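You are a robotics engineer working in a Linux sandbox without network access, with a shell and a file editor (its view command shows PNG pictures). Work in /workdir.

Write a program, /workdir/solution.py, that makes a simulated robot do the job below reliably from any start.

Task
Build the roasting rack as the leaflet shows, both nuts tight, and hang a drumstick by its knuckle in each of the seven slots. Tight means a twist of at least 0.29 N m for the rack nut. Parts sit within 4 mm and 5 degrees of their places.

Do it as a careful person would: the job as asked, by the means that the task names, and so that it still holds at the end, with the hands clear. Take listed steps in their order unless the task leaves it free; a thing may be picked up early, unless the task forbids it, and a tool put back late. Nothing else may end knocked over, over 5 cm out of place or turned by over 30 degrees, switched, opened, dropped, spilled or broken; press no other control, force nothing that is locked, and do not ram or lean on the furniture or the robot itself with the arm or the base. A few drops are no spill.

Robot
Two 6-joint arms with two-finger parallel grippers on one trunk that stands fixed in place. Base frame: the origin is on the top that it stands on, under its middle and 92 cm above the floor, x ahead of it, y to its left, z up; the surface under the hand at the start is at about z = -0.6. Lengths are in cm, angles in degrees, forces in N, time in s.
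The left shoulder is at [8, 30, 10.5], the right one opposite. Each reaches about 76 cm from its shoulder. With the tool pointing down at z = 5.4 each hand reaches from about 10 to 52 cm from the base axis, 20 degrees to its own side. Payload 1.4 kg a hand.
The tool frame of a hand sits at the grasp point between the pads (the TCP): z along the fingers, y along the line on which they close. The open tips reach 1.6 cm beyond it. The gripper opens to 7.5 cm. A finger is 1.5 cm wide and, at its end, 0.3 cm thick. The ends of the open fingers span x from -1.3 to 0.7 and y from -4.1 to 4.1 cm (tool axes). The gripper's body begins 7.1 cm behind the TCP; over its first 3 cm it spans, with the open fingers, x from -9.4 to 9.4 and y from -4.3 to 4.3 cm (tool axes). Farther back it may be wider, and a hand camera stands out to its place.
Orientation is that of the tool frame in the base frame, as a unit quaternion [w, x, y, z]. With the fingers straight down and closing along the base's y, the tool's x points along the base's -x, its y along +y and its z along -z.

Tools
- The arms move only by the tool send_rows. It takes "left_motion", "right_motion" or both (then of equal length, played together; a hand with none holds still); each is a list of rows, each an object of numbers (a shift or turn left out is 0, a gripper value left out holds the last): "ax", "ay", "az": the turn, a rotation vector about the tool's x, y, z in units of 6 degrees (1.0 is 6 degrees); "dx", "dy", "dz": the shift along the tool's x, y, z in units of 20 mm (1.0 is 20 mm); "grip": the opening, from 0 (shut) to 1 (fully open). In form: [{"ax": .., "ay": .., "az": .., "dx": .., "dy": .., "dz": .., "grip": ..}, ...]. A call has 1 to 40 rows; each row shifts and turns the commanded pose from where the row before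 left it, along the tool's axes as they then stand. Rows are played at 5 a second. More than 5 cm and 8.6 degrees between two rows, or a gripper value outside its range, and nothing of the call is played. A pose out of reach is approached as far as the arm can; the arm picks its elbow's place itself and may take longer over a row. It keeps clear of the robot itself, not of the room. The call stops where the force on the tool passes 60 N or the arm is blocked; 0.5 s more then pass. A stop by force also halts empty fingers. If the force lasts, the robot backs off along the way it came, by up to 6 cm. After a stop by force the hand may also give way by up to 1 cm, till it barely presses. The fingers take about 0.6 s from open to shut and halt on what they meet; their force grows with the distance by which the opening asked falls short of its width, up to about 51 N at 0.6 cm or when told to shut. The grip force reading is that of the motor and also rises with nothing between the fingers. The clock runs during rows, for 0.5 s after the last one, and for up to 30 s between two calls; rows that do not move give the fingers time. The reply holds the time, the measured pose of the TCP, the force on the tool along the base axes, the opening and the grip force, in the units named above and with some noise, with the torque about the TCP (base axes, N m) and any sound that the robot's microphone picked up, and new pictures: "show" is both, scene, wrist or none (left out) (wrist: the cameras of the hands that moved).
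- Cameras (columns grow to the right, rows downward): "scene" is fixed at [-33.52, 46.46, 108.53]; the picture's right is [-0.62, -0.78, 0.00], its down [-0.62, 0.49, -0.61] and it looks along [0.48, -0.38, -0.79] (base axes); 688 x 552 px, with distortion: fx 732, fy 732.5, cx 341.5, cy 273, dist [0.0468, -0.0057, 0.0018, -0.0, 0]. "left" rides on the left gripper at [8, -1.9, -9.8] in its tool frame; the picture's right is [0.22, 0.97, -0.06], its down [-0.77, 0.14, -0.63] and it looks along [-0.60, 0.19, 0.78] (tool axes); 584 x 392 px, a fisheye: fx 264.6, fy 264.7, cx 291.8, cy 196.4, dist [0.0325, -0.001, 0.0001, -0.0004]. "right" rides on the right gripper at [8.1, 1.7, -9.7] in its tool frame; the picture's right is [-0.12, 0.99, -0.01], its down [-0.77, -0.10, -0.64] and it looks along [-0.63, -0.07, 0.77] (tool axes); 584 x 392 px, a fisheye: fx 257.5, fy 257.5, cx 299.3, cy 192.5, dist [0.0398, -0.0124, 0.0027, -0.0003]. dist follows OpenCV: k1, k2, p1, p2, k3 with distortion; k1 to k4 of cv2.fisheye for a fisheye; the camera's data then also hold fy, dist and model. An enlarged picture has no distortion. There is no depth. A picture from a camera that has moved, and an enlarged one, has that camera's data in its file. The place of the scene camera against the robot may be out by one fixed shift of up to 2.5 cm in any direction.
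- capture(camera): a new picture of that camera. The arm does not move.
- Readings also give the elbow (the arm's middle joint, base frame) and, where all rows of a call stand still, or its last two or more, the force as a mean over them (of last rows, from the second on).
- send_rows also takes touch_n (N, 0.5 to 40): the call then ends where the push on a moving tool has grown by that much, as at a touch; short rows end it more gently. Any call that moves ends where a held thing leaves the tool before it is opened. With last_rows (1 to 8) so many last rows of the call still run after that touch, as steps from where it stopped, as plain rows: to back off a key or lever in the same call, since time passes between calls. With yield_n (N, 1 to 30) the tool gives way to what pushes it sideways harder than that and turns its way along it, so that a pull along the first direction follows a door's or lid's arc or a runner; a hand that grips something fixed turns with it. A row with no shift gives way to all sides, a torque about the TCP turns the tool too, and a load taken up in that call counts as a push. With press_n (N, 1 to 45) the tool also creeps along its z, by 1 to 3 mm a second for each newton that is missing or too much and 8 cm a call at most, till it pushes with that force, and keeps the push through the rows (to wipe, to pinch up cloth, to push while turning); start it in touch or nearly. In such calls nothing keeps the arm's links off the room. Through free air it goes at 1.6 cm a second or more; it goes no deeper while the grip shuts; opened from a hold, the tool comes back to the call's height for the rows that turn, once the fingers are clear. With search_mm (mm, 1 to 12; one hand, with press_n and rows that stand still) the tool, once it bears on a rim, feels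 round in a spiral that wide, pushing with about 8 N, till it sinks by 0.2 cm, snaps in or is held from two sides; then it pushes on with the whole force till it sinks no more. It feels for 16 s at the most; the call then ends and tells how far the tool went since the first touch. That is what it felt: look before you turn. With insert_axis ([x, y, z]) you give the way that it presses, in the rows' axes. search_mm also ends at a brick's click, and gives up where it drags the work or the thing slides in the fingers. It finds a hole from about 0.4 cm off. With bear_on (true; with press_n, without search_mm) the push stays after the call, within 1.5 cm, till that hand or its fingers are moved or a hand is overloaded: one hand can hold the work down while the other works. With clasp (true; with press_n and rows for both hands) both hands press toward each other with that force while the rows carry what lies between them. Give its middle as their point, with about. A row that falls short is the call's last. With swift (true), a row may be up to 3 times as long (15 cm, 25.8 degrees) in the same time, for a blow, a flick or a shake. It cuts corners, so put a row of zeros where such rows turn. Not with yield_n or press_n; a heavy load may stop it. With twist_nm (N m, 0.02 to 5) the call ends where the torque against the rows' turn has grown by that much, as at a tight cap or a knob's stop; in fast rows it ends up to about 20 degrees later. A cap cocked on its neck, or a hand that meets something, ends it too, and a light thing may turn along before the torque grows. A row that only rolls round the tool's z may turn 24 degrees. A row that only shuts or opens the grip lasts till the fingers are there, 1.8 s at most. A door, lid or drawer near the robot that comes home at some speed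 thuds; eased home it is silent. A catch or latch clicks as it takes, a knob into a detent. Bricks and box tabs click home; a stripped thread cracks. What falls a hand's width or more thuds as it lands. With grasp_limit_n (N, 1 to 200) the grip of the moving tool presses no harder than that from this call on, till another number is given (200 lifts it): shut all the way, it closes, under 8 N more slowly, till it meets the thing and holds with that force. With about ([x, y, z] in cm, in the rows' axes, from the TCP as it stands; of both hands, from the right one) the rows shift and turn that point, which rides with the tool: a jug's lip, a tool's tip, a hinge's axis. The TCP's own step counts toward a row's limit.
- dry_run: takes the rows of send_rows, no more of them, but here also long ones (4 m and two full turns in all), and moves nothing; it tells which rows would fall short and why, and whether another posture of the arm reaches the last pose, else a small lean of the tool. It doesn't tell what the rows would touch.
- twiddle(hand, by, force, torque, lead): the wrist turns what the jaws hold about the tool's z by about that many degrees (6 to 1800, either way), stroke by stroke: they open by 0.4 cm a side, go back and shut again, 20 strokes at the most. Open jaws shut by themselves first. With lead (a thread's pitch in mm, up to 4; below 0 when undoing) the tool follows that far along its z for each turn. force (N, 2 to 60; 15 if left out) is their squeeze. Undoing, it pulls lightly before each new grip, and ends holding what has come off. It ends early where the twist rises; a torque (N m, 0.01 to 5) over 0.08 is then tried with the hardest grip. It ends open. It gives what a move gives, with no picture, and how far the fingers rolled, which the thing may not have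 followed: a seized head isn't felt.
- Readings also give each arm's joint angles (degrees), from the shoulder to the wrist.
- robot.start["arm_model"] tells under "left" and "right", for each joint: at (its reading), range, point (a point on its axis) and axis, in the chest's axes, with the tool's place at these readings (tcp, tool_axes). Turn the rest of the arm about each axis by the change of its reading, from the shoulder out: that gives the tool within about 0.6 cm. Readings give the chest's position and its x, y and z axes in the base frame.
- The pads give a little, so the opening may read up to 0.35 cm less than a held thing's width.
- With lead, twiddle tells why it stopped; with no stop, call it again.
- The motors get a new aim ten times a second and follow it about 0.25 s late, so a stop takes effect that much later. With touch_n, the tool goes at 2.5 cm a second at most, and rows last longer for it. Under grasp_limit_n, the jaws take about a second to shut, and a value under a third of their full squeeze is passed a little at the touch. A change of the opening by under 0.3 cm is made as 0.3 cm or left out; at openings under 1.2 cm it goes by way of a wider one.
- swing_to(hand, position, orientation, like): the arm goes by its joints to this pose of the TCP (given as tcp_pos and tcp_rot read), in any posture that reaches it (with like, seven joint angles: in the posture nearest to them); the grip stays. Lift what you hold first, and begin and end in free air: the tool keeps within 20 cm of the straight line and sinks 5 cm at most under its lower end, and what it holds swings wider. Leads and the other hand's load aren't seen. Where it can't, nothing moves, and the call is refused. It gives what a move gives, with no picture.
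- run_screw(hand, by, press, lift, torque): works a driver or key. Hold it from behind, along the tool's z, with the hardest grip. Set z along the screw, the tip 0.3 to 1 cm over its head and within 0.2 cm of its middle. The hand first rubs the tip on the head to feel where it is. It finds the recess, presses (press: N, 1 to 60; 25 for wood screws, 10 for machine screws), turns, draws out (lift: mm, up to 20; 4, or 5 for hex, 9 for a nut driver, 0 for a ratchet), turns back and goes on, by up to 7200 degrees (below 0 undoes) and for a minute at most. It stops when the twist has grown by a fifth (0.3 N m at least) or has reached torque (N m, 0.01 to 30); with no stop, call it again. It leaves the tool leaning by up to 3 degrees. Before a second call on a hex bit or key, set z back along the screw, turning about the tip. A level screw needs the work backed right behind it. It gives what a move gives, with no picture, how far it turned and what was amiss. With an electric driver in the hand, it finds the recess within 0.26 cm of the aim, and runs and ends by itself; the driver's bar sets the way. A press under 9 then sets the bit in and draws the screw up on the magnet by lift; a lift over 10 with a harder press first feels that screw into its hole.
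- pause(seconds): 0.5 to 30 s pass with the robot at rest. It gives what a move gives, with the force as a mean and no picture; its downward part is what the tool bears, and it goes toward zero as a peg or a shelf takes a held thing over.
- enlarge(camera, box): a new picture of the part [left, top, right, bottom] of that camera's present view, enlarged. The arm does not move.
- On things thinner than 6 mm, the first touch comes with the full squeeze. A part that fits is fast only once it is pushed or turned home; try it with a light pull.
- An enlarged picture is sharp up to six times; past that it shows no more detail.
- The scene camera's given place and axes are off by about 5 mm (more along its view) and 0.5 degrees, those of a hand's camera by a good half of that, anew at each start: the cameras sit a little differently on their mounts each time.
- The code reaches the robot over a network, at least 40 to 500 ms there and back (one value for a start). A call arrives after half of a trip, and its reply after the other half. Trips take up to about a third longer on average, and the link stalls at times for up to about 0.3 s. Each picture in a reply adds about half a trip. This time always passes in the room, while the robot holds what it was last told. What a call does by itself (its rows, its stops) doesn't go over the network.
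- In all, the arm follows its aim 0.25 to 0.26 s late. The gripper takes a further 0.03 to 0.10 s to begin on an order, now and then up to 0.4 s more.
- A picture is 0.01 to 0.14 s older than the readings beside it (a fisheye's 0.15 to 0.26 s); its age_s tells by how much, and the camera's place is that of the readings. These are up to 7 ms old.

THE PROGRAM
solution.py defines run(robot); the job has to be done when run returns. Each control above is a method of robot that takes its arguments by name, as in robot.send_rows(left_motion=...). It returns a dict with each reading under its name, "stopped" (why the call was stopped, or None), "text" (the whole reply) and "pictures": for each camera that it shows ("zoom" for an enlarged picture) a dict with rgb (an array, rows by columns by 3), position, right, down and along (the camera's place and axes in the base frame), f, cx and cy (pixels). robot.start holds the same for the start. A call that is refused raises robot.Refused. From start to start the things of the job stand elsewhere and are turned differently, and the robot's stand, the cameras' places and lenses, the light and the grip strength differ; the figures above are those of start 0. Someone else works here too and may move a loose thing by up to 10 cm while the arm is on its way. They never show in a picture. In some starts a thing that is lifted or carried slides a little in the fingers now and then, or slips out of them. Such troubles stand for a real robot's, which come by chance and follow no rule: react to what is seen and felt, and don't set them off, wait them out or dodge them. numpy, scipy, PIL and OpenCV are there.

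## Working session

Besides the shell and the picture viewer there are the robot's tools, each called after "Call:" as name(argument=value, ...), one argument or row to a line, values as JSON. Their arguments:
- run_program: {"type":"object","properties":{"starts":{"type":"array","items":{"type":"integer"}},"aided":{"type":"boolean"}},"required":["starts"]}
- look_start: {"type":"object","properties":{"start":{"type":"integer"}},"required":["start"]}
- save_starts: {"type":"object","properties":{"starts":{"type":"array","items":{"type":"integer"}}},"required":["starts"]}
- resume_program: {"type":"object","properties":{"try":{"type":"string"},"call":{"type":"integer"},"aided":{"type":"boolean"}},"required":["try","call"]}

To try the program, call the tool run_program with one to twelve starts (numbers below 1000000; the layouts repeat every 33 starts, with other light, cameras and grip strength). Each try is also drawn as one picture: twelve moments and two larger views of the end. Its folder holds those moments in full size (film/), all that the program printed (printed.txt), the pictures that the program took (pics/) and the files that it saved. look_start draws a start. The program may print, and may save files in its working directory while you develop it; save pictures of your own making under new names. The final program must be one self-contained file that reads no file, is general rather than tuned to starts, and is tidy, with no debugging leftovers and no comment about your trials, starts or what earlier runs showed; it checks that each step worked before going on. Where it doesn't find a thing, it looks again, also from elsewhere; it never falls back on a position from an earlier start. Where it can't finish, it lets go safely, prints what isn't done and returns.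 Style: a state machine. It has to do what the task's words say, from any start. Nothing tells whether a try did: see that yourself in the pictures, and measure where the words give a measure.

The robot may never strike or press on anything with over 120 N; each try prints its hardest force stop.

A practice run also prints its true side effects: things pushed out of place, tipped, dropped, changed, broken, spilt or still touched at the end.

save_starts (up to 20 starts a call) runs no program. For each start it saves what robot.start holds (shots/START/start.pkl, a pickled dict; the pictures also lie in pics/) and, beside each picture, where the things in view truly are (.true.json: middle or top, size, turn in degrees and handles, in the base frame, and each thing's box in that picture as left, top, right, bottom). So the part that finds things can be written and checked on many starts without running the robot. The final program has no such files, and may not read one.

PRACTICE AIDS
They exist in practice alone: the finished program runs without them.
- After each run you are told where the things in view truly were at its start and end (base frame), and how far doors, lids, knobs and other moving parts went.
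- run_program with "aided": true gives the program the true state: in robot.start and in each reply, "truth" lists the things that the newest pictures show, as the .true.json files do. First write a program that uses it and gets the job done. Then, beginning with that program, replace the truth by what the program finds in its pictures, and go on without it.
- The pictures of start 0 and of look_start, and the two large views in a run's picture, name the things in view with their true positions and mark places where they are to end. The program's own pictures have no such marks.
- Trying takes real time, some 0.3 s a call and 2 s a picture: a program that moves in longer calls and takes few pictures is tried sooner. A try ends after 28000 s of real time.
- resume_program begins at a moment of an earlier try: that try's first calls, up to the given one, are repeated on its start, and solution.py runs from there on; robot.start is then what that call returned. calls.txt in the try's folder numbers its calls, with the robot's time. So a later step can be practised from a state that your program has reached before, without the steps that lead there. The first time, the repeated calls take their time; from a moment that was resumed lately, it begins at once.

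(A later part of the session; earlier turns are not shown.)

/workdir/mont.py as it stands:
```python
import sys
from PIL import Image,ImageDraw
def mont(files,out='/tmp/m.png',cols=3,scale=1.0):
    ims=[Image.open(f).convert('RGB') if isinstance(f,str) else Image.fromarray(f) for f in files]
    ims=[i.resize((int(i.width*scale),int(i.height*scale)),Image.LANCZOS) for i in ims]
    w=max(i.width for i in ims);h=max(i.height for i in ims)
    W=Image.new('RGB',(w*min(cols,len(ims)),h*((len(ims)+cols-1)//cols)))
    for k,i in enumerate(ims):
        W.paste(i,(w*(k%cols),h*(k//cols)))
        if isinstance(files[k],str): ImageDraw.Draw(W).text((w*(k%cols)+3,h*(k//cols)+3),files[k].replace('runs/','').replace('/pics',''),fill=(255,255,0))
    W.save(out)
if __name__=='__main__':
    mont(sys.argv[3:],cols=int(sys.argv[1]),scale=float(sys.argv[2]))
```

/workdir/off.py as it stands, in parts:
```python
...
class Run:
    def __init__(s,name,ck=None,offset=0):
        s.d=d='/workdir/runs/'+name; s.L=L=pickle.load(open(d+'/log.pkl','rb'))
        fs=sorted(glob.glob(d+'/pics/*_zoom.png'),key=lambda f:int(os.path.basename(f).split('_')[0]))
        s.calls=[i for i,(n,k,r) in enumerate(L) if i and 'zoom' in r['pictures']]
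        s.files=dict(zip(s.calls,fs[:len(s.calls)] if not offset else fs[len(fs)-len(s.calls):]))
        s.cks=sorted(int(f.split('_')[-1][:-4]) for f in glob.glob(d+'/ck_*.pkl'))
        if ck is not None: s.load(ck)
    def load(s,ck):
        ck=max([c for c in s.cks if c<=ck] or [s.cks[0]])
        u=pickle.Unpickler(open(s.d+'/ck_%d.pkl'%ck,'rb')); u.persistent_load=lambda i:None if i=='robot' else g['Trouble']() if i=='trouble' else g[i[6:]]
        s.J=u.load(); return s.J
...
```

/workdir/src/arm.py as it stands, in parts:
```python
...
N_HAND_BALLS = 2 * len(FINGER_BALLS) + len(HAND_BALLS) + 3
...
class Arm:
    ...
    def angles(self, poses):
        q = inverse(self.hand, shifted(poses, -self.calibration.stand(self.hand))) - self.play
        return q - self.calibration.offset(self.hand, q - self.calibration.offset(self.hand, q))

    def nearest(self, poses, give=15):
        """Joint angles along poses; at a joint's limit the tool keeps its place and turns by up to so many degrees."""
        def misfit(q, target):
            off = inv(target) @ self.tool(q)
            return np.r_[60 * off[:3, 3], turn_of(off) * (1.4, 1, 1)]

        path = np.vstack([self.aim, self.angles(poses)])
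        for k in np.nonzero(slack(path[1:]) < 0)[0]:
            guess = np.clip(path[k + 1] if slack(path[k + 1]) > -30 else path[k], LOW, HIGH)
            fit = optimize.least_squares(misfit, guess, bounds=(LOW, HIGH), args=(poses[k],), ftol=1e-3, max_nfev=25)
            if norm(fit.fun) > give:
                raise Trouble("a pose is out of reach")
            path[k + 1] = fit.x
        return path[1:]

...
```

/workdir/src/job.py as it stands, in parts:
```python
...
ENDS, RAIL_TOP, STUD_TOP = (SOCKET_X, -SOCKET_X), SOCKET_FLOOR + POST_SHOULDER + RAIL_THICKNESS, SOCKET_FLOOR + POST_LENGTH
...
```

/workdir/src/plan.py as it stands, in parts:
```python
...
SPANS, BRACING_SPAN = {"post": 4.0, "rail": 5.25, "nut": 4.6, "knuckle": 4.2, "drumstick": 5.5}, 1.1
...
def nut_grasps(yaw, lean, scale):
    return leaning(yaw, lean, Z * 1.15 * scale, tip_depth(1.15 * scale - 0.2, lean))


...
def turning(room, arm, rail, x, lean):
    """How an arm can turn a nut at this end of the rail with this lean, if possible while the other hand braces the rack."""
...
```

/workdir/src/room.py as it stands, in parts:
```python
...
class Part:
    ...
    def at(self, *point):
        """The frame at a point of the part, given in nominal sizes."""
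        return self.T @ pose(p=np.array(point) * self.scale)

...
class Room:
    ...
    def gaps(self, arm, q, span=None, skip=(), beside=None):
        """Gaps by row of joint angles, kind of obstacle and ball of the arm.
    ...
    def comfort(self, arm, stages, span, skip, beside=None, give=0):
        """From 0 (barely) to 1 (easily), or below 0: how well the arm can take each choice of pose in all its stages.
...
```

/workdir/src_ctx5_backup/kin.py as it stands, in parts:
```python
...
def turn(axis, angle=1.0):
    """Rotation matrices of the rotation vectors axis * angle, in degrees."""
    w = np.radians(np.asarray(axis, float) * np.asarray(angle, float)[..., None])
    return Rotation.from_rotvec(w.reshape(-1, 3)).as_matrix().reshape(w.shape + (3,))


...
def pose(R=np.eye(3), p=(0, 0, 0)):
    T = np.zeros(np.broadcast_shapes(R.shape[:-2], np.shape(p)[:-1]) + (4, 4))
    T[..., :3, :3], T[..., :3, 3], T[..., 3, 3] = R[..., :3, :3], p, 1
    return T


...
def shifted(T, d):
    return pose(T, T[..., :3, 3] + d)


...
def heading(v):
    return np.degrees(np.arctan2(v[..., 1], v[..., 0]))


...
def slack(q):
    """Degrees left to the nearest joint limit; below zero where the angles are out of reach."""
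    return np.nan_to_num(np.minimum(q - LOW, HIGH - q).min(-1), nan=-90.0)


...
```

```bash
cd /workdir && grep -n -E "STATE|TROUBLE|ease|fetch|adopt" runs/026_start49/out.txt | grep -v "STATE choose" | cut -c1-170 | head -60
```

```text
1:[0] STATE rise
2:[7] STATE survey
10:[49] adopt rail [ 41.74 -18.63   2.41] [-0.02  0.    1.  ] 0.64 0.89
23:[49] adopt drumstick [23.6  13.3   2.22] [ 0.08  0.99 -0.09] 0.60 0.93
24:[49] adopt drumstick [37.7  12.18  2.24] [ 0.08  0.99 -0.09] 0.59 0.92
25:[49] adopt drumstick [ 31.68 -49.78   2.09] [-0.03 -0.99 -0.11] 0.57 0.85
26:[49] adopt drumstick [ 38.56 -50.07   2.05] [-0.03 -0.99 -0.11] 0.55 0.83
27:[49] adopt drumstick [30.66 12.71  2.19] [ 0.08  0.99 -0.09] 0.54 0.91
28:[49] adopt drumstick [ 24.83 -49.54   2.04] [-0.03 -0.99 -0.1 ] 0.52 0.79
29:[49] adopt drumstick [ 17.95 -49.28   1.97] [-0.04 -0.99 -0.1 ] 0.45 0.75
37:[57] adopt post [ 32.44 -30.43   0.75] [-0.  0.  1.] 0.59 0.84
38:[57] adopt post [34.85 -5.66  0.84] [-0. -0.  1.] 0.52 0.80
46:[57] adopt nut [ 32.87 -19.47   0.9 ] [0. 0. 1.] 0.62 0.87
47:[57] adopt nut [ 34.28 -14.36   0.9 ] [0. 0. 1.] 0.61 0.85
49:[57] STATE stand_post
51:[57] fetch post [ 32.44 -30.43   0.75] right 0.97 z [ 0.34 -0.04 -0.94]
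64:[89] STATE stand_post
66:[89] fetch post [34.85 -5.66  0.84] left 0.13 z [-0.11 -0.86 -0.5 ]
80:[124] STATE lay_rail
82:[124] fetch rail [ 41.74 -18.63   2.41] right 0.88 z [ 0.5  -0.12 -0.86]
99:[158] STATE fit_nut
101:[158] TROUBLE fit_nut no hand can move the nut
102:[158] STATE recover
104:[158] STATE fit_nut
106:[158] ease nut -8.97 -8.72 1.21 [ 32.87 -19.47   0.9 ] [0. 0. 1.]
107:[158] fetch nut [ 32.87 -19.47   0.9 ] right 1.21 z [ 0.01  0.17 -0.98]
113:[172] STATE fit_nut
115:[172] TROUBLE fit_nut no hand can move the nut
116:[172] STATE recover
118:[173] STATE search
134:[181] adopt nut [ 32.93 -19.53   0.85] [-0.  0.  1.] 0.66 0.93
136:[181] STATE fit_nut
138:[181] ease nut -9.01 -8.57 1.23 [ 32.93 -19.53   0.85] [0. 0. 1.]
139:[181] fetch nut [ 32.93 -19.53   0.85] right 1.23 z [ 0.03 -0.17 -0.98]
145:[198] STATE fit_nut
147:[198] ease nut -8.97 -8.55 1.16 [ 32.93 -19.53   0.85] [0. 0. 1.]
148:[198] fetch nut [ 32.93 -19.53   0.85] right 1.16 z [-0.09 -0.15 -0.98]
154:[211] STATE fit_nut
156:[211] ease nut -8.95 -8.48 1.14 [ 32.93 -19.53   0.85] [0. 0. 1.]
157:[211] fetch nut [ 32.93 -19.53   0.85] right 1.14 z [ 0.09 -0.15 -0.98]
163:[225] STATE fit_nut
165:[225] TROUBLE fit_nut no hand can move the nut
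166:[225] STATE recover
168:[225] STATE fit_nut
170:[225] TROUBLE fit_nut no hand can move the nut
171:[225] STATE recover
173:[225] STATE fit_nut
175:[225] TROUBLE fit_nut no hand can move the nut
176:[225] STATE recover
178:[225] STATE search
195:[237] STATE search
211:[247] adopt nut [ 18.01 -34.9    1.77] [-0.88  0.48 -0.  ] 0.52 0.72
213:[247] STATE fit_nut
215:[247] TROUBLE fit_nut no hand can move the nut
216:[247] STATE recover
218:[247] STATE fit_nut
220:[247] TROUBLE fit_nut no hand can move the nut
221:[247] STATE recover
223:[247] STATE search
239:[258] adopt nut [ 34.29 -14.36   0.87] [ 0. -0.  1.] 0.54 0.84
```

```bash
cd /workdir && cat src/cam.py
```

```text
# ----------------------------------------------------------------- pictures
def zoom_box(lens, centre, half):
    """Box of the fisheye picture whose enlargement shows the square of that centre and half width (tangents)."""
    rows, cols = lens["rgb"].shape[:2]
    middle, focal = np.array([lens["cx"], lens["cy"]]), np.array([lens["f"], lens["fy"]])
    angles = np.linspace(0, 1.45, 200)
    radii = angles * (1 + sum(k * angles ** (2 * i + 2) for i, k in enumerate(lens["dist"])))

    def box(p):
        return np.r_[p[:2], np.minimum(p[:2] + p[2:], [cols, rows])]

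    def misfit(p):
        b = box(p)
        d = (np.array([(u, v) for u in np.linspace(b[0], b[2], 3) for v in np.linspace(b[1], b[3], 3)]) - middle) / focal
        r = np.linalg.norm(d, axis=1) + 1e-9
        t = d * (np.tan(np.interp(r, radii, angles)) / r)[:, None]
        lo, hi = t.min(0), t.max(0)
        return np.r_[(lo + hi) / 2 - centre, (hi - lo).max() / 2 - half, 0.03 * ((hi - lo) / 2 - half)]

    guess = middle + focal * unit(centre) * np.interp(math.atan(norm(centre)), angles, radii)
    guess = np.clip(guess, 30, [cols - 30, rows - 30])
    fit = optimize.least_squares(misfit, np.r_[guess - 25, 50, 50], max_nfev=30,
                                 bounds=([0, 0, 20, 20], [cols - 20, rows - 20, cols, rows]))
    return [int(round(v)) for v in box(fit.x)]


def camera_pose(picture):
    axes = np.c_[picture["right"], picture["down"], picture["along"]]
    return pose(Rotation.from_matrix(axes).as_matrix(), picture["position"])


def blur(image, sigma):
    return cv2.GaussianBlur(image, (0, 0), sigma)


def sample(image, uv):
    """Bilinear values of an image at pixel places of any shape."""
    flat = np.asarray(uv, np.float32).reshape(-1, 2)
    padded = np.zeros((math.ceil(len(flat) / 512 + 1e-6) * 512, 2), np.float32)
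    padded[:len(flat)] = flat
    out = cv2.remap(image, padded.reshape(-1, 512, 2), None, cv2.INTER_LINEAR, borderMode=cv2.BORDER_REPLICATE)
    return out.reshape(len(padded), -1)[:len(flat)].reshape(np.shape(uv)[:-1] + image.shape[2:])


def grid(lo, hi, step, z):
    """Points of a level raster, indexed [y, x]."""
    x, y = np.meshgrid(np.arange(lo[0], hi[0], step), np.arange(lo[1], hi[1], step))
    return np.stack([x, y, np.full_like(x, z)], -1)


FINGER_CORNERS = np.array([(0.8, 0, 1.8), (0.8, 0.35, 1.8), (-0.8, 0, 1.8), (-0.8, 0.35, 1.8), (-9, 0, -4.8), (-9, 3.5, -4.8),
                           (0.9, 0, -6.5), (0.9, 2.6, -6.0)])


class View:
    """An enlarged picture of a hand camera, with the arm's angles and the camera's pose."""

    def __init__(self, picture, hand, q, opening):
        self.rgb, self.hand, self.q, self.opening = np.ascontiguousarray(picture["rgb"], np.uint8), hand, q, opening
        self.f, self.centre = picture["f"], np.array([picture["cx"], picture["cy"]])
        self.T = self.tool = self.play = self.covered = None
        self.doubt, self.cache = 0.15, {}

    @property
    def eye(self):
        return self.T[:3, 3]

    def tones(self):
        return np.log(self.rgb.astype(np.float32) + 12)

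    def colours(self):
        """Brightness, red against green, and yellow against blue."""
        return self.tones() @ np.array([[0.2, 1.2, 0.4], [0.25, -1.2, 0.4], [0.15, 0, -0.8]], np.float32)

    def slopes(self, uv, sigma):
        """The colours' slopes to the right and downward at pixel places, over about sigma pixels."""
        level = int(np.clip(round(math.log2(max(sigma, 1) / 1.2)), 0, 4))
        if level not in self.cache:
            image = blur(self.colours(), 1.2 * 2 ** level)[::2 ** level, ::2 ** level]
            self.cache[level] = [cv2.Sobel(image, cv2.CV_32F, *d, scale=0.45) for d in ((1, 0), (0, 1))]
        return np.concatenate([sample(s, uv / 2 ** level) for s in self.cache[level]], -1)

    def project(self, points):
        c = (points - self.eye) @ self.T[:3, :3]
        return c[..., :2] / np.maximum(c[..., 2:], 1e-2) * self.f + self.centre

    def magnification(self, points):
        return self.f / np.maximum((points - self.eye) @ self.T[:3, 2], 1.0)

    def inside(self, uv, border=2):
        return ((uv > border) & (uv < np.array(self.rgb.shape[1::-1]) - 1 - border)).all(-1)

    def hide(self, corners, below=99.0):
        """Rule out what lies, below some level, in the part of the picture that a thing with these corners covers."""
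        if self.covered is None:
            self.covered = np.full(self.rgb.shape[:2], -99, np.float32)
            for side in (-1, 1):
                self.hide(apply(self.tool, (FINGER_CORNERS + Y * self.opening / 2) * (1, side, 1)))
        corners = corners[(corners - self.eye) @ self.T[:3, 2] > 1]
        if len(corners):
            hull = cv2.convexHull(self.project(corners).astype(np.int32))
            self.covered = np.maximum(self.covered, cv2.fillConvexPoly(self.covered.copy(), hull, float(below)))

    def without(self, covers, below=99.0):
        """A copy of the view in which these things are ruled out too."""
        view = copy.copy(self)
        for corners in covers:
            view.hide(corners, below)
        return view

    def carried(self, tool):
        """A copy of the view as if the hand had stood at another pose; it holds for what rides with the hand."""
        view = copy.copy(self)
        view.T, view.tool = tool @ inv(self.tool) @ self.T, tool
        return view

    def shows(self, points):
        """Whether points fall in the picture, clear of the hand's own fingers and of all else that hides them."""
        self.hide(np.zeros((0, 3)))
        uv = self.project(points)
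        return self.inside(uv) & (sample(self.covered, np.round(uv)) < points[..., 2])

    def rays(self, uv):
        t = (np.asarray(uv, float) - self.centre) / self.f
        return np.concatenate([t, np.ones_like(t[..., :1])], -1) @ self.T[:3, :3].T

    def on_level(self, uv, z):
        r = self.rays(uv)
        return self.eye + r * (z - self.eye[2]) / r[..., 2:]


# -------------------------------------------------------------- calibration
LINK_MASSES = ((1, 1.47, (0, 0, 13.2)), (2, 0.98, (12.2, 0, 5.4)), (3, 0.47, (0, 0, -5.8)),
               (4, 0.4, (0, 0, -3.6)), (5, 0.7, (0, 0, -7)))
# An arm's errors: six joint offsets, four sags under weight, two plays, the camera's turn and shift on its mount,
# and the shift of the arm's foot against the counter, whose top is the plane z = 0 of all that follows.
ERROR_MEAN = np.r_[np.zeros(6), 0.06, 0.06, 0.22, 0.38, 0.23, 0.08, np.zeros(8), 0.5]
ERROR_SPREAD = np.r_[1.5, 0.7, 1.0, 2, 2, 3, 0.02, 0.03, 0.1, 0.3, 0.08, 0.08, [0.3] * 3, 0.4, 0.3, 0.4, [0.3] * 3]
SHARED_SPREAD = np.r_[np.zeros(20), 0.4]
ERROR_DOUBT = np.kron(np.eye(2), np.diag(ERROR_SPREAD ** 2)) + np.kron(np.ones((2, 2)), np.diag(SHARED_SPREAD ** 2))
PLAY_SPREAD = np.array([0.25, 0.08, 0.1, 0.15, 0.3, 0.15])
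N_ERRORS = len(ERROR_DOUBT)
OWN_ERRORS = {"left": slice(0, N_ERRORS // 2), "right": slice(N_ERRORS // 2, N_ERRORS)}


def speckles(view):
    """The counter's dark specks in a view: pixel places, and the pattern around each as seen from above."""
    reach = min(2.1 * view.eye[2], 58.0)
    coarse = grid(view.eye - reach, view.eye + reach, 1.0, 0)
    coarse = coarse[view.inside(view.project(coarse)) & (np.linalg.norm(coarse - view.eye, axis=-1) < reach)]
    if len(coarse) < 30:
        return np.zeros((0, 2)), np.zeros((0, 81), np.float32)
    points = grid(coarse.min(0) - 1, coarse.max(0) + 1, 0.1, 0)
    uv = view.project(points)
    grey = sample(blur(view.tones().mean(-1), 0.6), uv)
    busy = cv2.morphologyEx(blur(grey, 2.5), cv2.MORPH_GRADIENT, np.ones((9, 9))) > 0.22
    plain = view.inside(uv) & (np.linalg.norm(points - view.eye, axis=-1) < reach) & ~busy
    plain = cv2.erode(plain.astype(np.uint8), np.ones((7, 7)), borderValue=0) > 0
    depth = blur(grey, 3.0) - blur(grey, 1.1)
    r, c = np.nonzero(plain & (depth == cv2.dilate(depth, np.ones((5, 5)))) & (depth > 0.014))
    best = np.argsort(-depth[r, c])[:1500]
    r, c = r[best], c[best]
    at = np.stack([c, r], -1).astype(float)
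    for k, (before, after) in enumerate(((depth[r, c - 1], depth[r, c + 1]), (depth[r - 1, c], depth[r + 1, c]))):
        at[:, k] += 0.5 * (before - after) / np.minimum(before + after - 2 * depth[r, c], -1e-9)
    pattern = np.tanh(sample(depth, at[:, None] + grid((-8, -8), (9, 9), 2, 0)[..., :2].reshape(-1, 2)) / 0.03)
    pattern[:, 40] = 0
    return view.project(points[0, 0] + np.c_[at, np.zeros(len(at))] * 0.1), unit(pattern).astype(np.float32)


def pair_up(places, patterns, other_places, other_patterns, within):
    """Indices of the specks that two sets share."""
    if min(len(places), len(other_places)) < 12:
        return [], []
    near = spatial.cKDTree(places).sparse_distance_matrix(spatial.cKDTree(other_places), within, output_type="ndarray")
    likeness = np.zeros((len(places), len(other_places)), np.float32)
    likeness[near["i"], near["j"]] = (patterns @ other_patterns.T)[near["i"], near["j"]]
    j = likeness.argmax(1)
    i = np.nonzero((likeness.max(1) > 0.68) & (likeness.argmax(0)[j] == np.arange(len(j))))[0]
    if len(i) < 12:
        return [], []
    H, good = cv2.findHomography(places[i, :2], other_places[j[i], :2], cv2.RANSAC, 0.1, maxIters=4000)
    if H is None or good.sum() < 12:
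        return [], []
    i = i[good[:, 0] > 0]
    return i, j[i]


def landing(view, uv):
    """Where pixels fall on the counter, and how that changes with the camera's turn and place."""
    points = view.on_level(uv, 0)
    v = points - view.eye
    slide = np.zeros((len(v), 2, 3))
    slide[:, 0, 0] = slide[:, 1, 1] = 1
    slide[:, :, 2] = -v[:, :2] / v[:, 2:]
    return points, np.concatenate([np.cross(v[:, None], slide), slide], -1)


def error_terms(hand, q):
    """How each of an arm's errors adds to its joint angles."""
    frames = chain(hand, q)
    weights = [(k, frames[k][..., :3, :] @ (*c, 1), 0.0981 * m) for k, m, c in LINK_MASSES]
    M = np.zeros(np.shape(q) + ERROR_MEAN.shape) + np.eye(6, len(ERROR_MEAN))
    for j in range(1, 5):
        lever = sum(w * (c - frames[j][..., :3, 3]) for k, c, w in weights if k >= j)
        M[..., j, 5 + j] = np.cross(lever, frames[j][..., :3, JOINT_AXES[j]])[..., 2]
    M[..., 3, 10], M[..., 4, 11] = np.tanh(M[..., 3, 8] / 0.1), np.tanh(M[..., 4, 9] / 0.1)
    return M


class Calibration:
    """Where the hands truly are: learnt, and checked at each picture, from the specks of the counter."""

    def __init__(self, start):
        self.mount = {h: inv(read_pose(start, h)) @ camera_pose(start["pictures"][h]) for h in SIDE}
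        self.errors, self.doubt = np.tile(ERROR_MEAN, 2), ERROR_DOUBT
        self.marks, self.patterns = np.zeros((0, 3)), np.zeros((0, 81), np.float32)

    def offset(self, hand, q):
        return error_terms(hand, q) @ self.errors[OWN_ERRORS[hand]]

    def stand(self, hand):
        return self.errors[OWN_ERRORS[hand]][18:]

    def camera(self, hand):
        """The camera's true pose in the tool frame."""
        e, mount = self.errors[OWN_ERRORS[hand]], self.mount[hand]
        return pose(turn(e[12:15]) @ mount[:3, :3], mount[:3, 3] + e[15:18])

    def view(self, picture, hand, opening):
        view = View(picture, hand, inverse(hand, camera_pose(picture) @ inv(self.mount[hand])), opening)
        self.place(view, np.zeros(6))
        return view

    def place(self, view, play):
        """Set a view's pose; gives how its turn and place change with the errors and the play."""
        hand, terms = view.hand, error_terms(view.hand, view.q)
        frames = [shifted(f, self.stand(hand)) for f in chain(hand, view.q + self.offset(hand, view.q) + play)]
        view.play, view.tool, view.T = play.copy(), frames[-1], frames[-1] @ self.camera(hand)
        axes = np.radians([f[:3, a] for f, a in zip(frames, JOINT_AXES)])
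        joints = np.c_[axes, np.cross(axes, [view.eye - f[:3, 3] for f in frames[:6]])].T
        own = joints @ terms
        own[:3, 12:15], own[3:, 15:18], own[3:, 18:] = np.radians(view.tool[:3, :3]), view.tool[:3, :3], np.eye(3)
        J = np.c_[np.zeros((6, N_ERRORS)), joints]
        J[:, OWN_ERRORS[hand]] = own
        return J

    def learn(self, views):
        """Fit both arms to overlapping views and map the specks; gives the views that are tied in."""
        plays = np.zeros((len(views), 6))
        for within, tolerances in ((7.0, (5, 2, 0.5, 0.2, 0.1, 0.05)), (0.6, (0.1, 0.05, 0.04))):
            found = [speckles(v) for v in views]
            places = [v.on_level(uv, 0) for v, (uv, _) in zip(views, found)]
            pairs = [(a, b, *pair_up(places[a], found[a][1], places[b], found[b][1], within))
                     for a in range(len(views)) for b in range(a)]
            pairs = [p for p in pairs if len(p[2])]
            for tolerance in tolerances:
                self.adjust(views, plays, found, pairs, tolerance)
        places = [v.on_level(uv, 0) for v, (uv, _) in zip(views, found)]
        sums, counts = [p.copy() for p in places], [np.ones(len(p)) for p in places]
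        for a, b, i, j in pairs:
            good = np.linalg.norm(places[a][i] - places[b][j], axis=1) < 0.08
            for one, k, other, m in ((a, i[good], b, j[good]), (b, j[good], a, i[good])):
                sums[one][k] += places[other][m]
                counts[one][k] += 1
        count = np.concatenate(counts)
        marks, patterns = np.concatenate(sums) / count[:, None], np.concatenate([f[1] for f in found])
        shared = np.nonzero(count > 1)[0]
        shared = shared[np.unique(np.round(marks[shared] / 0.15), axis=0, return_index=True)[1]]
        self.marks, self.patterns, self.doubt = marks[shared], patterns[shared], ERROR_DOUBT
        return [v for v, specks in zip(views, found) if self.locate(v, specks)]

    def adjust(self, views, plays, found, pairs, tolerance):
        """One Gauss-Newton step over both arms' errors and each view's play."""
        H = linalg.block_diag(np.linalg.inv(ERROR_DOUBT), np.diag(np.tile(PLAY_SPREAD, len(views)) ** -2.0))
        g = H @ np.r_[self.errors - np.tile(ERROR_MEAN, 2), plays.ravel()]
        chains, landings = np.zeros((len(views), 6, len(g))), []
        for k, view in enumerate(views):
            chains[k][:, np.r_[:N_ERRORS, N_ERRORS + 6 * k + np.arange(6)]] = self.place(view, plays[k])
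            landings.append(landing(view, found[k][0]))
        for a, b, i, j in pairs:
            e = (landings[a][0][i] - landings[b][0][j])[:, :2]
            w = 0.08 ** -2 / (1 + (e ** 2).sum(1) / tolerance ** 2) ** 2
            J, C = np.concatenate([landings[a][1][i], -landings[b][1][j]], -1), np.r_[chains[a], chains[b]]
            # A misfit counts relative to the cameras' height, or shrinking the whole scene would lessen it.
            J[:, :, [5, 11]] -= e[:, :, None] / (views[a].eye[2] + views[b].eye[2])
            weighted = (J * w[:, None, None]).reshape(-1, 12).T
            H += C.T @ (weighted @ J.reshape(-1, 12)) @ C
            g += C.T @ (weighted @ e.ravel())
        step = -np.linalg.solve(H, g)
        self.errors += step[:N_ERRORS]
        plays += step[N_ERRORS:].reshape(-1, 6)
        for view, play in zip(views, plays):
            self.place(view, play)

    def locate(self, view, specks=None):
        """Tie a view to the mapped specks and refine the arms' errors by it; tells whether that worked."""
        uv, patterns = specks or speckles(view)
        shown = view.inside(view.project(self.marks), -10)
        marks = self.marks[shown]
        i, j = pair_up(view.on_level(uv, 0), patterns, marks, self.patterns[shown], 1.5)
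        if len(i) < 20:
            return False
        before, x = self.errors, np.zeros(N_ERRORS + 6)
        prior = linalg.block_diag(np.linalg.inv(self.doubt), np.diag(PLAY_SPREAD ** -2.0))
        for tolerance in (2, 0.3, 0.1, 0.04, 0.04):
            chained = self.place(view, x[N_ERRORS:])
            points, J = landing(view, uv[i])
            e, J = (points - marks[j])[:, :2], J @ chained
            w = 0.05 ** -2 / (1 + (e ** 2).sum(1) / tolerance ** 2) ** 2
            H = prior + np.einsum("n,nai,naj->ij", w, J, J, optimize=True)
            x -= np.linalg.solve(H, prior @ x + np.einsum("n,nai,na->i", w, J, e))
            self.errors = before + x[:N_ERRORS]
        self.doubt = np.linalg.inv(H)[:N_ERRORS, :N_ERRORS]
        self.place(view, x[N_ERRORS:])
        view.doubt = 0.03
        return True
```

```bash
cd /workdir && cat > /tmp/a.py <<'E'
from off import *
R=Run('026_start49',158); J=R.J; room=J.room
print(J.tray.T[:3,3], heading(J.tray.T[:3,0]), J.scale)
for end in ENDS:
  print('end',end, J.rail.at(end,0,0)[:3,3])
  for arm in J.arms:
    for lean in range(5,46,5):
        w=turning(room,arm,J.rail,end,lean)
        seat, grasp = J.rail.at(end, 0, 0), nut_grasps(0, lean, J.scale)
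        poses = seat @ pose(turn(Z, np.arange(0,-360,-10))) @ grasp
        c=room.comfort(arm, [shifted(poses, Z * rise) for rise in (0.3, 1.0)], SPANS["nut"], [])
        print(arm.hand,lean,'%.2f'%w.merit,w.high,w.low,w.brace is not None, ''.join('%d'%min(9,int(x*10)) if x>0 else '.' for x in c), ''.join('%d'%min(9,int(x/1.2)) if x>0 else '.' for x in slack(arm.angles(poses))))
E
cp /tmp/a.py ./a_.py && python a_.py
```

```text
[ 20.94 -17.04   0.  ] -94.45742972726447 1.0815214303793415
end 12.1 [ 19.93 -30.09  15.36]
left 5 -11.45 0 0 False .................................... ....................................
left 10 -11.40 0 0 False .................................... ....................................
left 15 -11.35 0 0 False .................................... ....................................
left 20 -11.40 0 0 False .................................... ....................................
left 25 -11.45 0 0 False .................................... ....................................
left 30 -11.50 0 0 False .................................... ....................................
left 35 -11.55 0 0 False .................................... ....................................
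left 40 -11.60 0 0 False .................................... ....................................
left 45 -11.65 0 0 False .................................... ....................................
right 5 -11.45 0 0 False .................................... .......................00011100.....
right 10 -11.40 -270 -270 False .......................00011110..... ......................01223332210...
right 15 -10.03 -270 -300 False ......................0120033210.... .....................013445554320...
right 20 -9.64 -270 -310 False ......................024..45431.... .....................024567776431...
right 25 -9.69 -270 -310 False ......................035..37642.... ......................25776677530...
right 30 -9.74 -270 -310 False ......................035..13551.... ......................25532234630...
right 35 -11.11 -230 -240 False .......................33....240.... ......................0430...142....
right 40 -11.60 -230 -230 False .......................11.....3..... .......................30.....30....
right 45 -11.65 0 0 False ..............................0..... ..............................2.....
end -12.1 [21.96 -3.99 15.36]
left 5 -11.45 0 0 False .................................... ....................................
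left 10 -11.40 0 0 False 0.............................001110 210.........................01223332
left 15 1.40 -280 -380 True 532.........................23567776 7642.......................246789998
left 20 1.43 -270 -390 True 9852.......................258999999 99741.....................1479999999
left 25 1.38 -270 -390 True 99950.....................0599999999 99972.....................2799999999
left 30 1.41 -260 -400 True 99971.....................1799999999 99993.....................3999999999
left 35 1.36 -260 -400 True 99992.....................2999999999 99994.....................4999999999
left 40 1.31 -260 -400 True 99993.....................3999999999 99995.....................5999999999
left 45 1.26 -260 -400 True 99994.....................4999999999 99996.....................6999999999
right 5 0.48 -170 -240 False ..............00111222211100........ ...........01122333444433332110.....
right 10 0.97 -140 -270 False .............0134556666654321....... ............023567788888765431......
right 15 1.06 -140 -280 False .............0357899999997641....... ............025799999999998631......
right 20 1.01 -140 -280 False .............1479999999999852....... .............36999999999999741......
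right 25 0.96 -140 -280 False .............1599999999999973....... .............37999999999999940......
right 30 0.91 -140 -280 False .............0699999999999983....... .............2899999999999995.......
right 35 0.86 -140 -280 False .............0699999999999993....... .............2899999999999995.......
right 40 0.81 -140 -280 False ..............799999999999992....... .............1999999999999994.......
right 45 0.76 -140 -280 False ..............799999999999991....... .............0999999999999993.......
```

```bash
cd /workdir && cat > a_.py <<'E'
from off import *
R=Run('026_start49',158); J=R.J; room=J.room
arm=J.arms[1]; end=12.1
for lean in (10,15,20,25):
    seat, grasp = J.rail.at(end, 0, 0), nut_grasps(0, lean, J.scale)
    for yaw in range(-220,-340,-10):
        q=arm.angles(shifted(seat @ pose(turn(Z, [yaw])) @ grasp,0.3*Z))
        G=room.gaps(arm,q,4.6)[0]
        print(lean,yaw,q[0].round(0),G.min(1),G.argmin(1))
print(N_HAND_BALLS)
E
python a_.py
```

```text
10 -220 [  2. -27. 113.  88.   8.  43.] [ 0.58  6.91 15.14 44.25  3.83] [ 2  2  2 20 36]
10 -230 [  2. -27. 113.  86.   7.  34.] [ 0.58  7.18 15.14 44.45  2.18] [ 2  2  2 20 36]
10 -240 [  1. -27. 113.  86.   5.  24.] [ 0.58  7.36 15.14 44.89  0.87] [ 2 39  2 20 36]
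10 -250 [  0. -27. 113.  85.   4.  15.] [ 0.58  7.36 15.14 45.53  0.13] [ 2 39  2 20 36]
10 -260 [ -1. -27. 113.  85.   2.   6.] [ 0.58  7.36 15.14 46.36  0.15] [ 2 39  2 20 36]
10 -270 [ -1. -27. 113.  85.   1.  -3.] [ 0.58  7.36 15.14 47.24  0.93] [ 2 39  2 22 36]
10 -280 [ -2. -27. 113.  85.  -1. -12.] [ 0.58  7.36 15.14 47.33  2.26] [ 2 39  2 24 36]
10 -290 [ -3. -27. 113.  85.  -3. -21.] [ 0.58  7.36 15.14 46.16  3.92] [ 2 39  2 36 36]
10 -300 [ -4. -27. 113.  86.  -4. -30.] [ 0.58  7.2  15.14 44.34  5.51] [ 2  3  2 36  3]
10 -310 [ -4. -27. 113.  87.  -6. -40.] [ 0.58  6.93 15.14 42.72  5.2 ] [ 2  3  2 36  3]
10 -320 [ -5. -27. 113.  88.  -7. -49.] [ 0.58  6.71 15.14 41.37  4.96] [ 2  3  2 36  3]
10 -330 [ -5. -27. 113.  90.  -8. -59.] [ 0.58  6.56 15.14 40.35  4.78] [ 2  3  2 36  3]
15 -220 [ -2. -30. 114.  86.  12.  47.] [ 0.61  6.94 15.17 44.64  4.13] [ 2  6  2 20 36]
15 -230 [ -2. -31. 115.  85.  10.  37.] [ 0.6   6.94 15.16 44.75  2.38] [ 2 39  2 20 36]
15 -240 [ -2. -31. 115.  84.   8.  27.] [ 0.6   6.88 15.16 45.08  0.93] [ 2 39  2 20 36]
15 -250 [ -2. -32. 115.  83.   6.  17.] [ 0.6   6.84 15.16 45.61  0.06] [ 2 39  2 20 36]
15 -260 [ -1. -32. 115.  82.   3.   7.] [ 0.6   6.82 15.16 46.32  0.03] [ 2 39  2 20 36]
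15 -270 [ -1. -32. 115.  82.   0.  -3.] [ 0.6   6.82 15.16 47.17  0.85] [ 2 39  2 22 36]
15 -280 [ -1. -32. 115.  82.  -2. -13.] [ 0.6   6.83 15.16 47.24  2.29] [ 2 39  2 24 36]
15 -290 [ -1. -32. 115.  83.  -5. -23.] [ 0.6   6.86 15.16 46.21  4.05] [ 2 39  2 36 36]
15 -300 [ -0. -31. 115.  84.  -7. -33.] [ 0.6   6.92 15.16 44.25  5.57] [ 2 39  2 36  3]
15 -310 [ -0. -31. 115.  86. -10. -43.] [ 0.6   6.96 15.16 42.49  5.27] [ 2  7  2 36  3]
15 -320 [  0. -30. 114.  87. -11. -54.] [ 0.61  6.74 15.17 41.01  5.03] [ 2  3  2 36  3]
15 -330 [  0. -29. 114.  89. -13. -64.] [ 0.61  6.59 15.17 39.88  4.84] [ 2  3  2 36  3]
20 -220 [ -8. -33. 116.  86.  17.  52.] [ 0.63  6.69 15.19 45.09  4.34] [ 2 39  3 20 36]
20 -230 [ -7. -34. 116.  83.  15.  41.] [ 0.63  6.55 15.19 45.11  2.52] [ 2 39  3 20 36]
20 -240 [ -5. -35. 117.  82.  11.  30.] [ 0.63  6.44 15.19 45.33  0.95] [ 2 39  2 20 36]
20 -250 [ -4. -36. 117.  80.   8.  19.] [ 0.63  6.35 15.19 45.74 -0.06] [ 2 39  2 20 36]
20 -260 [ -2. -37. 118.  80.   4.   8.] [ 0.63  6.31 15.19 46.32 -0.15] [ 2 39  2 20 36]
20 -270 [ -1. -37. 118.  79.  -0.  -3.] [ 0.63  6.31 15.19 47.05  0.72] [ 2 39  2 20 36]
20 -280 [  1. -36. 118.  80.  -4. -14.] [ 0.63  6.34 15.19 47.17  2.26] [ 2 39  2 24 36]
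20 -290 [  2. -36. 117.  81.  -8. -25.] [ 0.63  6.4  15.19 45.93  4.13] [ 2 39  2 36 36]
20 -300 [  4. -35. 117.  83. -11. -36.] [ 0.63  6.51 15.19 44.23  5.64] [ 2 39  2 36  3]
20 -310 [  5. -34. 116.  85. -14. -48.] [ 0.63  6.64 15.19 42.35  5.34] [ 2 39  2 36  3]
20 -320 [  6. -32. 115.  87. -16. -59.] [ 0.63  6.71 15.19 40.75  5.09] [ 2  7  2 36  3]
20 -330 [  7. -31. 115.  90. -18. -70.] [ 0.63  6.58 15.19 39.53  4.9 ] [ 3  7  3 36  3]
25 -220 [-14. -35. 117.  85.  23.  57.] [ 0.64  6.41 15.2  45.59  4.45] [ 2 39  3 20 36]
25 -230 [-12. -37. 118.  82.  19.  45.] [ 0.64  6.17 15.2  45.51  2.6 ] [ 2 39  3 20 36]
25 -240 [-10. -39. 119.  80.  15.  33.] [ 0.64  6.01 15.2  45.61  0.92] [ 2 39  3 20 36]
25 -250 [ -7. -41. 120.  78.  11.  21.] [ 0.64  5.89 15.2  45.89 -0.24] [ 2 39  2 20 36]
25 -260 [ -4. -41. 120.  77.   5.   8.] [ 0.64  5.85 15.2  46.34 -0.41] [ 2 39  2 20 36]
25 -270 [ -0. -41. 120.  77.  -1.  -4.] [ 0.64  5.85 15.2  46.94  0.52] [ 2 39  2 20 36]
25 -280 [  3. -41. 120.  78.  -6. -16.] [ 0.64  5.89 15.2  47.11  2.19] [ 2 39  2 24 36]
25 -290 [  6. -40. 119.  79. -11. -28.] [ 0.64  5.98 15.2  45.66  4.14] [ 2 39  2 36 36]
25 -300 [  9. -38. 119.  81. -16. -40.] [ 0.65  6.13 15.21 44.04  5.72] [ 2 39  2 36  3]
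25 -310 [ 11. -36. 118.  84. -19. -53.] [ 0.65  6.33 15.21 42.3   5.43] [ 2 39  2 36  3]
25 -320 [ 12. -34. 116.  87. -22. -65.] [ 0.65  6.58 15.21 40.6   5.15] [ 2 39  3 36 19]
25 -330 [ 13. -31. 115.  91. -24. -76.] [ 0.65  6.55 15.21 39.29  4.8 ] [ 3  7  3 36 19]
39
```

```bash
cd /workdir && cat > a_.py <<'E'
from off import *
import re,collections
for d in sorted(glob.glob('runs/02[2-6]*')):
    try: L=pickle.load(open(d+'/log.pkl','rb'))
    except: continue
    for i,(n,k,r) in enumerate(L):
        t=r.get('text','')
        if 'out of reach' in t:
            j=t.index('out of reach'); print(d[5:],i,t[j-12:j+190].replace('\n',' | ').replace('approached as far as the arm can',''))
E
python a_.py | cut -c1-200
```

```text
022_start0 1016  | right hand out of reach, : row 1 (row 1: the arm would meet the robot's body; short by 0.5 cm and 1.0 degrees) | right joints allow a turn about the tool's z of: [0.0, -30
022_start0 1195  | right hand out of reach, : row 4 (row 4: the arm would meet the robot's body; short by 0.5 cm and 1.0 degrees) | right joints allow a turn about the tool's z of: [0.0, -30
022_start0 1202  | right hand out of reach, : row 4 (row 4: the arm would meet the robot's body; short by 0.7 cm and 0.0 degrees) | right joints allow a turn about the tool's z of: [140.0, -
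022_start0 1209  | right hand out of reach, : row 4 (row 4: the arm would meet the robot's body; short by 0.6 cm and 0.0 degrees) | right joints allow a turn about the tool's z of: [0.0, -30
022_start0 1216  | right hand out of reach, : row 4 (row 4: the arm would meet the robot's body; short by 0.6 cm and 0.0 degrees) | right joints allow a turn about the tool's z of: [190.0, -
022_start0 1223  | right hand out of reach, : row 4 (row 4: the arm would meet the robot's body; short by 0.7 cm and 0.0 degrees) | right joints allow a turn about the tool's z of: [190.0, -
022_start0 1230  | right hand out of reach, : row 4 (row 4: the arm would meet the robot's body; short by 0.7 cm and 0.0 degrees) | right joints allow a turn about the tool's z of: [190.0, -
022_start0 1237  | right hand out of reach, : row 4 (row 4: the arm would meet the robot's body; short by 0.7 cm and 0.0 degrees) | right joints allow a turn about the tool's z of: [190.0, -
022_start0 1244  | right hand out of reach, : row 4 (row 4: the arm would meet the robot's body; short by 0.7 cm and 0.0 degrees) | right joints allow a turn about the tool's z of: [190.0, -
022_start0 1251  | right hand out of reach, : row 4 (row 4: the arm would meet the robot's body; short by 0.7 cm and 0.0 degrees) | right joints allow a turn about the tool's z of: [190.0, -
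022_start0 1258  | right hand out of reach, : row 4 (row 4: the arm would meet the robot's body; short by 0.8 cm and 0.0 degrees) | right joints allow a turn about the tool's z of: [190.0, -
022_start0 1265  | right hand out of reach, : row 4 (row 4: the arm would meet the robot's body; short by 0.7 cm and 0.0 degrees) | right joints allow a turn about the tool's z of: [190.0, -
022_start0 1272  | right hand out of reach, : row 4 (row 4: the arm would meet the robot's body; short by 0.7 cm and 0.0 degrees) | right joints allow a turn about the tool's z of: [190.0, -
022_start0 1279  | right hand out of reach, : row 4 (row 4: the arm would meet the robot's body; short by 0.7 cm and 0.0 degrees) | right joints allow a turn about the tool's z of: [190.0, -
022_start0 1286  | right hand out of reach, : row 4 (row 4: the arm would meet the robot's body; short by 0.7 cm and 0.0 degrees) | right joints allow a turn about the tool's z of: [190.0, -
022_start0 1293  | right hand out of reach, : row 4 (row 4: the arm would meet the robot's body; short by 0.7 cm and 0.0 degrees) | right joints allow a turn about the tool's z of: [190.0, -
022_start0 1300  | right hand out of reach, : row 4 (row 4: the arm would meet the robot's body; short by 0.9 cm and 0.0 degrees) | right joints allow a turn about the tool's z of: [190.0, -
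022_start0 1307  | right hand out of reach, : row 4 (row 4: the arm would meet the robot's body; short by 0.7 cm and 0.0 degrees) | right joints allow a turn about the tool's z of: [190.0, -
022_start0 1314  | right hand out of reach, : row 4 (row 4: the arm would meet the robot's body; short by 0.6 cm and 0.0 degrees) | right joints allow a turn about the tool's z of: [190.0, -
023_start10 493 ] | left hand out of reach, : row 5 (row 5: joint 4 at its end (1 is at the shoulder); short by 1.3 cm and 2.0 degrees) | right_tcp_pos: [26.51, -29.77, 28.08] | right_tcp_rot:
023_start10 495 ] | left hand out of reach, : row 1 (row 1: joint 4 at its end (1 is at the shoulder); short by 0.6 cm and 0.0 degrees) | right_tcp_pos: [26.51, -29.77, 28.08] | right_tcp_rot:
023_start10 497 ] | left hand out of reach, : row 1 (row 1: joint 4 at its end (1 is at the shoulder); short by 0.7 cm and 0.0 degrees) | right_tcp_pos: [26.51, -29.77, 28.08] | right_tcp_rot:
023_start10 499 ] | left hand out of reach, : row 1 (row 1: joint 4 at its end (1 is at the shoulder); short by 0.8 cm and 0.0 degrees) | right_tcp_pos: [26.51, -29.77, 28.08] | right_tcp_rot:
023_start10 501 ] | left hand out of reach, : row 1 (row 1: joint 4 at its end (1 is at the shoulder); short by 0.7 cm and 0.0 degrees) | right_tcp_pos: [26.51, -29.77, 28.08] | right_tcp_rot:
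023_start10 503 ] | left hand out of reach, : row 1 (row 1: joint 4 at its end (1 is at the shoulder); short by 0.9 cm and 1.0 degrees) | right_tcp_pos: [26.51, -29.77, 28.08] | right_tcp_rot:
023_start2 715  | right hand out of reach, : row 37 (row 37: the arm can't take that pose from this posture; short by 0.9 cm and 2.0 degrees) | right joints allow a turn about the tool's z 
024_start58 749  | right hand out of reach, : row 4 (row 4: the arm would meet the robot's body; short by 0.5 cm and 1.0 degrees) | right joints allow a turn about the tool's z of: [0.0, -60
024_start65 381  | right hand out of reach, : row 5 (row 5: joint 4 at its end (1 is at the shoulder); short by 0.6 cm and 0.0 degrees) | right joints allow a turn about the tool's z of: [30
026_start33 216 ] | left hand out of reach, : row 1 (row 1: the arm would meet the other arm; short by 1.1 cm and 1.0 degrees) | right_tcp_pos: [20.32, -6.9, 15.76] | right_tcp_rot: [0.102, 0.
026_start33 227 ] | left hand out of reach, : row 15 (row 15: the arm would meet the other arm; short by 0.4 cm and 1.0 degrees) | right_tcp_pos: [20.21, -7.03, 15.81] | right_tcp_rot: [0.109,
026_start33 229  | right hand out of reach, : row 2 (row 2: the arm would meet the other arm; short by 0.5 cm and 0.0 degrees) | right joints allow a turn about the tool's z of: [20.0, 0.0] | 
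026_start33 244  | right hand out of reach, : row 7 (row 7: the arm would meet the other arm; short by 0.1 cm and 10.0 degrees) | right joints allow a turn about the tool's z of: [120.0, 0.0
026_start33 246 ] | left hand out of reach, : row 2 (row 2: the arm would meet the other arm; short by 0.5 cm and 0.0 degrees) | right_tcp_pos: [20.69, -7.47, 15.68] | right_tcp_rot: [0.074, -
026_start33 256 ] | left hand out of reach, : row 11 (row 11: the arm would meet the other arm; short by 0.3 cm and 1.0 degrees) | right_tcp_pos: [19.88, -7.09, 15.64] | right_tcp_rot: [0.191,
026_start33 280  | right hand out of reach, : row 6 (row 6: the arm would meet the other arm; short by 0.0 cm and 14.0 degrees) | right joints allow a turn about the tool's z of: [170.0, -70
026_start33 298  | right hand out of reach, : row 7 (row 7: the arm would meet the other arm; short by 0.1 cm and 14.0 degrees) | right joints allow a turn about the tool's z of: [120.0, 0.0
026_start33 300 ] | left hand out of reach, : row 3 (row 3: the arm would meet the other arm; short by 0.6 cm and 0.0 degrees) | right_tcp_pos: [20.58, -7.49, 15.55] | right_tcp_rot: [0.072, -
026_start33 310 ] | left hand out of reach, : row 15 (row 15: the arm would meet the other arm; short by 0.3 cm and 1.0 degrees) | right_tcp_pos: [20.23, -7.05, 15.66] | right_tcp_rot: [0.104,
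026_start33 326  | right hand out of reach, : row 6 (row 6: the arm would meet the other arm; short by 0.0 cm and 4.0 degrees) | right joints allow a turn about the tool's z of: [110.0, 0.0]
026_start33 328 ] | left hand out of reach, : row 4 (row 4: the arm would meet the other arm; short by 0.6 cm and 0.0 degrees) | right_tcp_pos: [20.49, -7.33, 15.47] | right_tcp_rot: [0.073, -
026_start33 338 ] | left hand out of reach, : row 15 (row 15: the arm would meet the other arm; short by 0.4 cm and 1.0 degrees) | right_tcp_pos: [20.1, -7.01, 15.72] | right_tcp_rot: [0.106, 
026_start33 340  | right hand out of reach, : row 2 (row 2: the arm would meet the other arm; short by 0.4 cm and 0.0 degrees) | right joints allow a turn about the tool's z of: [20.0, 0.0] | 
026_start33 349 ] | left hand out of reach, : row 15 (row 15: the arm would meet the other arm; short by 0.4 cm and 2.0 degrees) | right_tcp_pos: [20.16, -7.02, 15.7] | right_tcp_rot: [0.103, 
026_start33 351  | right hand out of reach, : row 2 (row 2: the arm would meet the other arm; short by 0.5 cm and 0.0 degrees) | right joints allow a turn about the tool's z of: [20.0, 0.0] | 
026_start45 210 ] | left hand out of reach, : row 3 (row 3: the arm would meet the other arm; short by 0.4 cm and 1.0 degrees) | right_tcp_pos: [15.8, -10.82, 15.89] | right_tcp_rot: [0.094, 0
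026_start45 212 ] | left hand out of reach, : row 2 (row 2: the arm would meet the other arm; short by 0.7 cm and 0.0 degrees) | right_tcp_pos: [15.8, -10.82, 15.89] | right_tcp_rot: [0.094, 0
026_start45 321  | right hand out of reach, : row 4 (row 4: joint 4 at its end (1 is at the shoulder); short by 0.3 cm and 0.0 degrees) | right joints allow a turn about the tool's z of: [40
026_start45 393  | right hand out of reach, : row 11 (row 11: the arm would meet the other arm; short by 0.0 cm and 4.0 degrees) | right joints allow a turn about the tool's z of: [0.0, -40.
026_start48 476  | right hand out of reach, : row 5 (row 5: joint 4 at its end (1 is at the shoulder); short by 1.3 cm and 3.0 degrees) | right joints allow a turn about the tool's z of: [20
026_start58 512 ] | left hand out of reach, : row 9 (row 9: the arm would meet the other arm; short by 0.1 cm and 10.0 degrees) | right_tcp_pos: [17.64, -11.97, 14.91] | right_tcp_rot: [0.074,
026_start58 693  | right hand out of reach, : row 1 (row 1: the arm would meet the other arm; short by 0.4 cm and 0.0 degrees) | right joints allow a turn about the tool's z of: [80.0, 0.0] | 
026_start58 709 ] | left hand out of reach, : row 10 (row 10: the arm would meet the other arm; short by 0.1 cm and 11.0 degrees) | right_tcp_pos: [17.57, -12.04, 14.92] | right_tcp_rot: [0.08
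026_start65 423  | right hand out of reach, : row 1 (row 1: joint 4 at its end (1 is at the shoulder); short by 0.6 cm and 1.0 degrees) | right joints allow a turn about the tool's z of: [14
```

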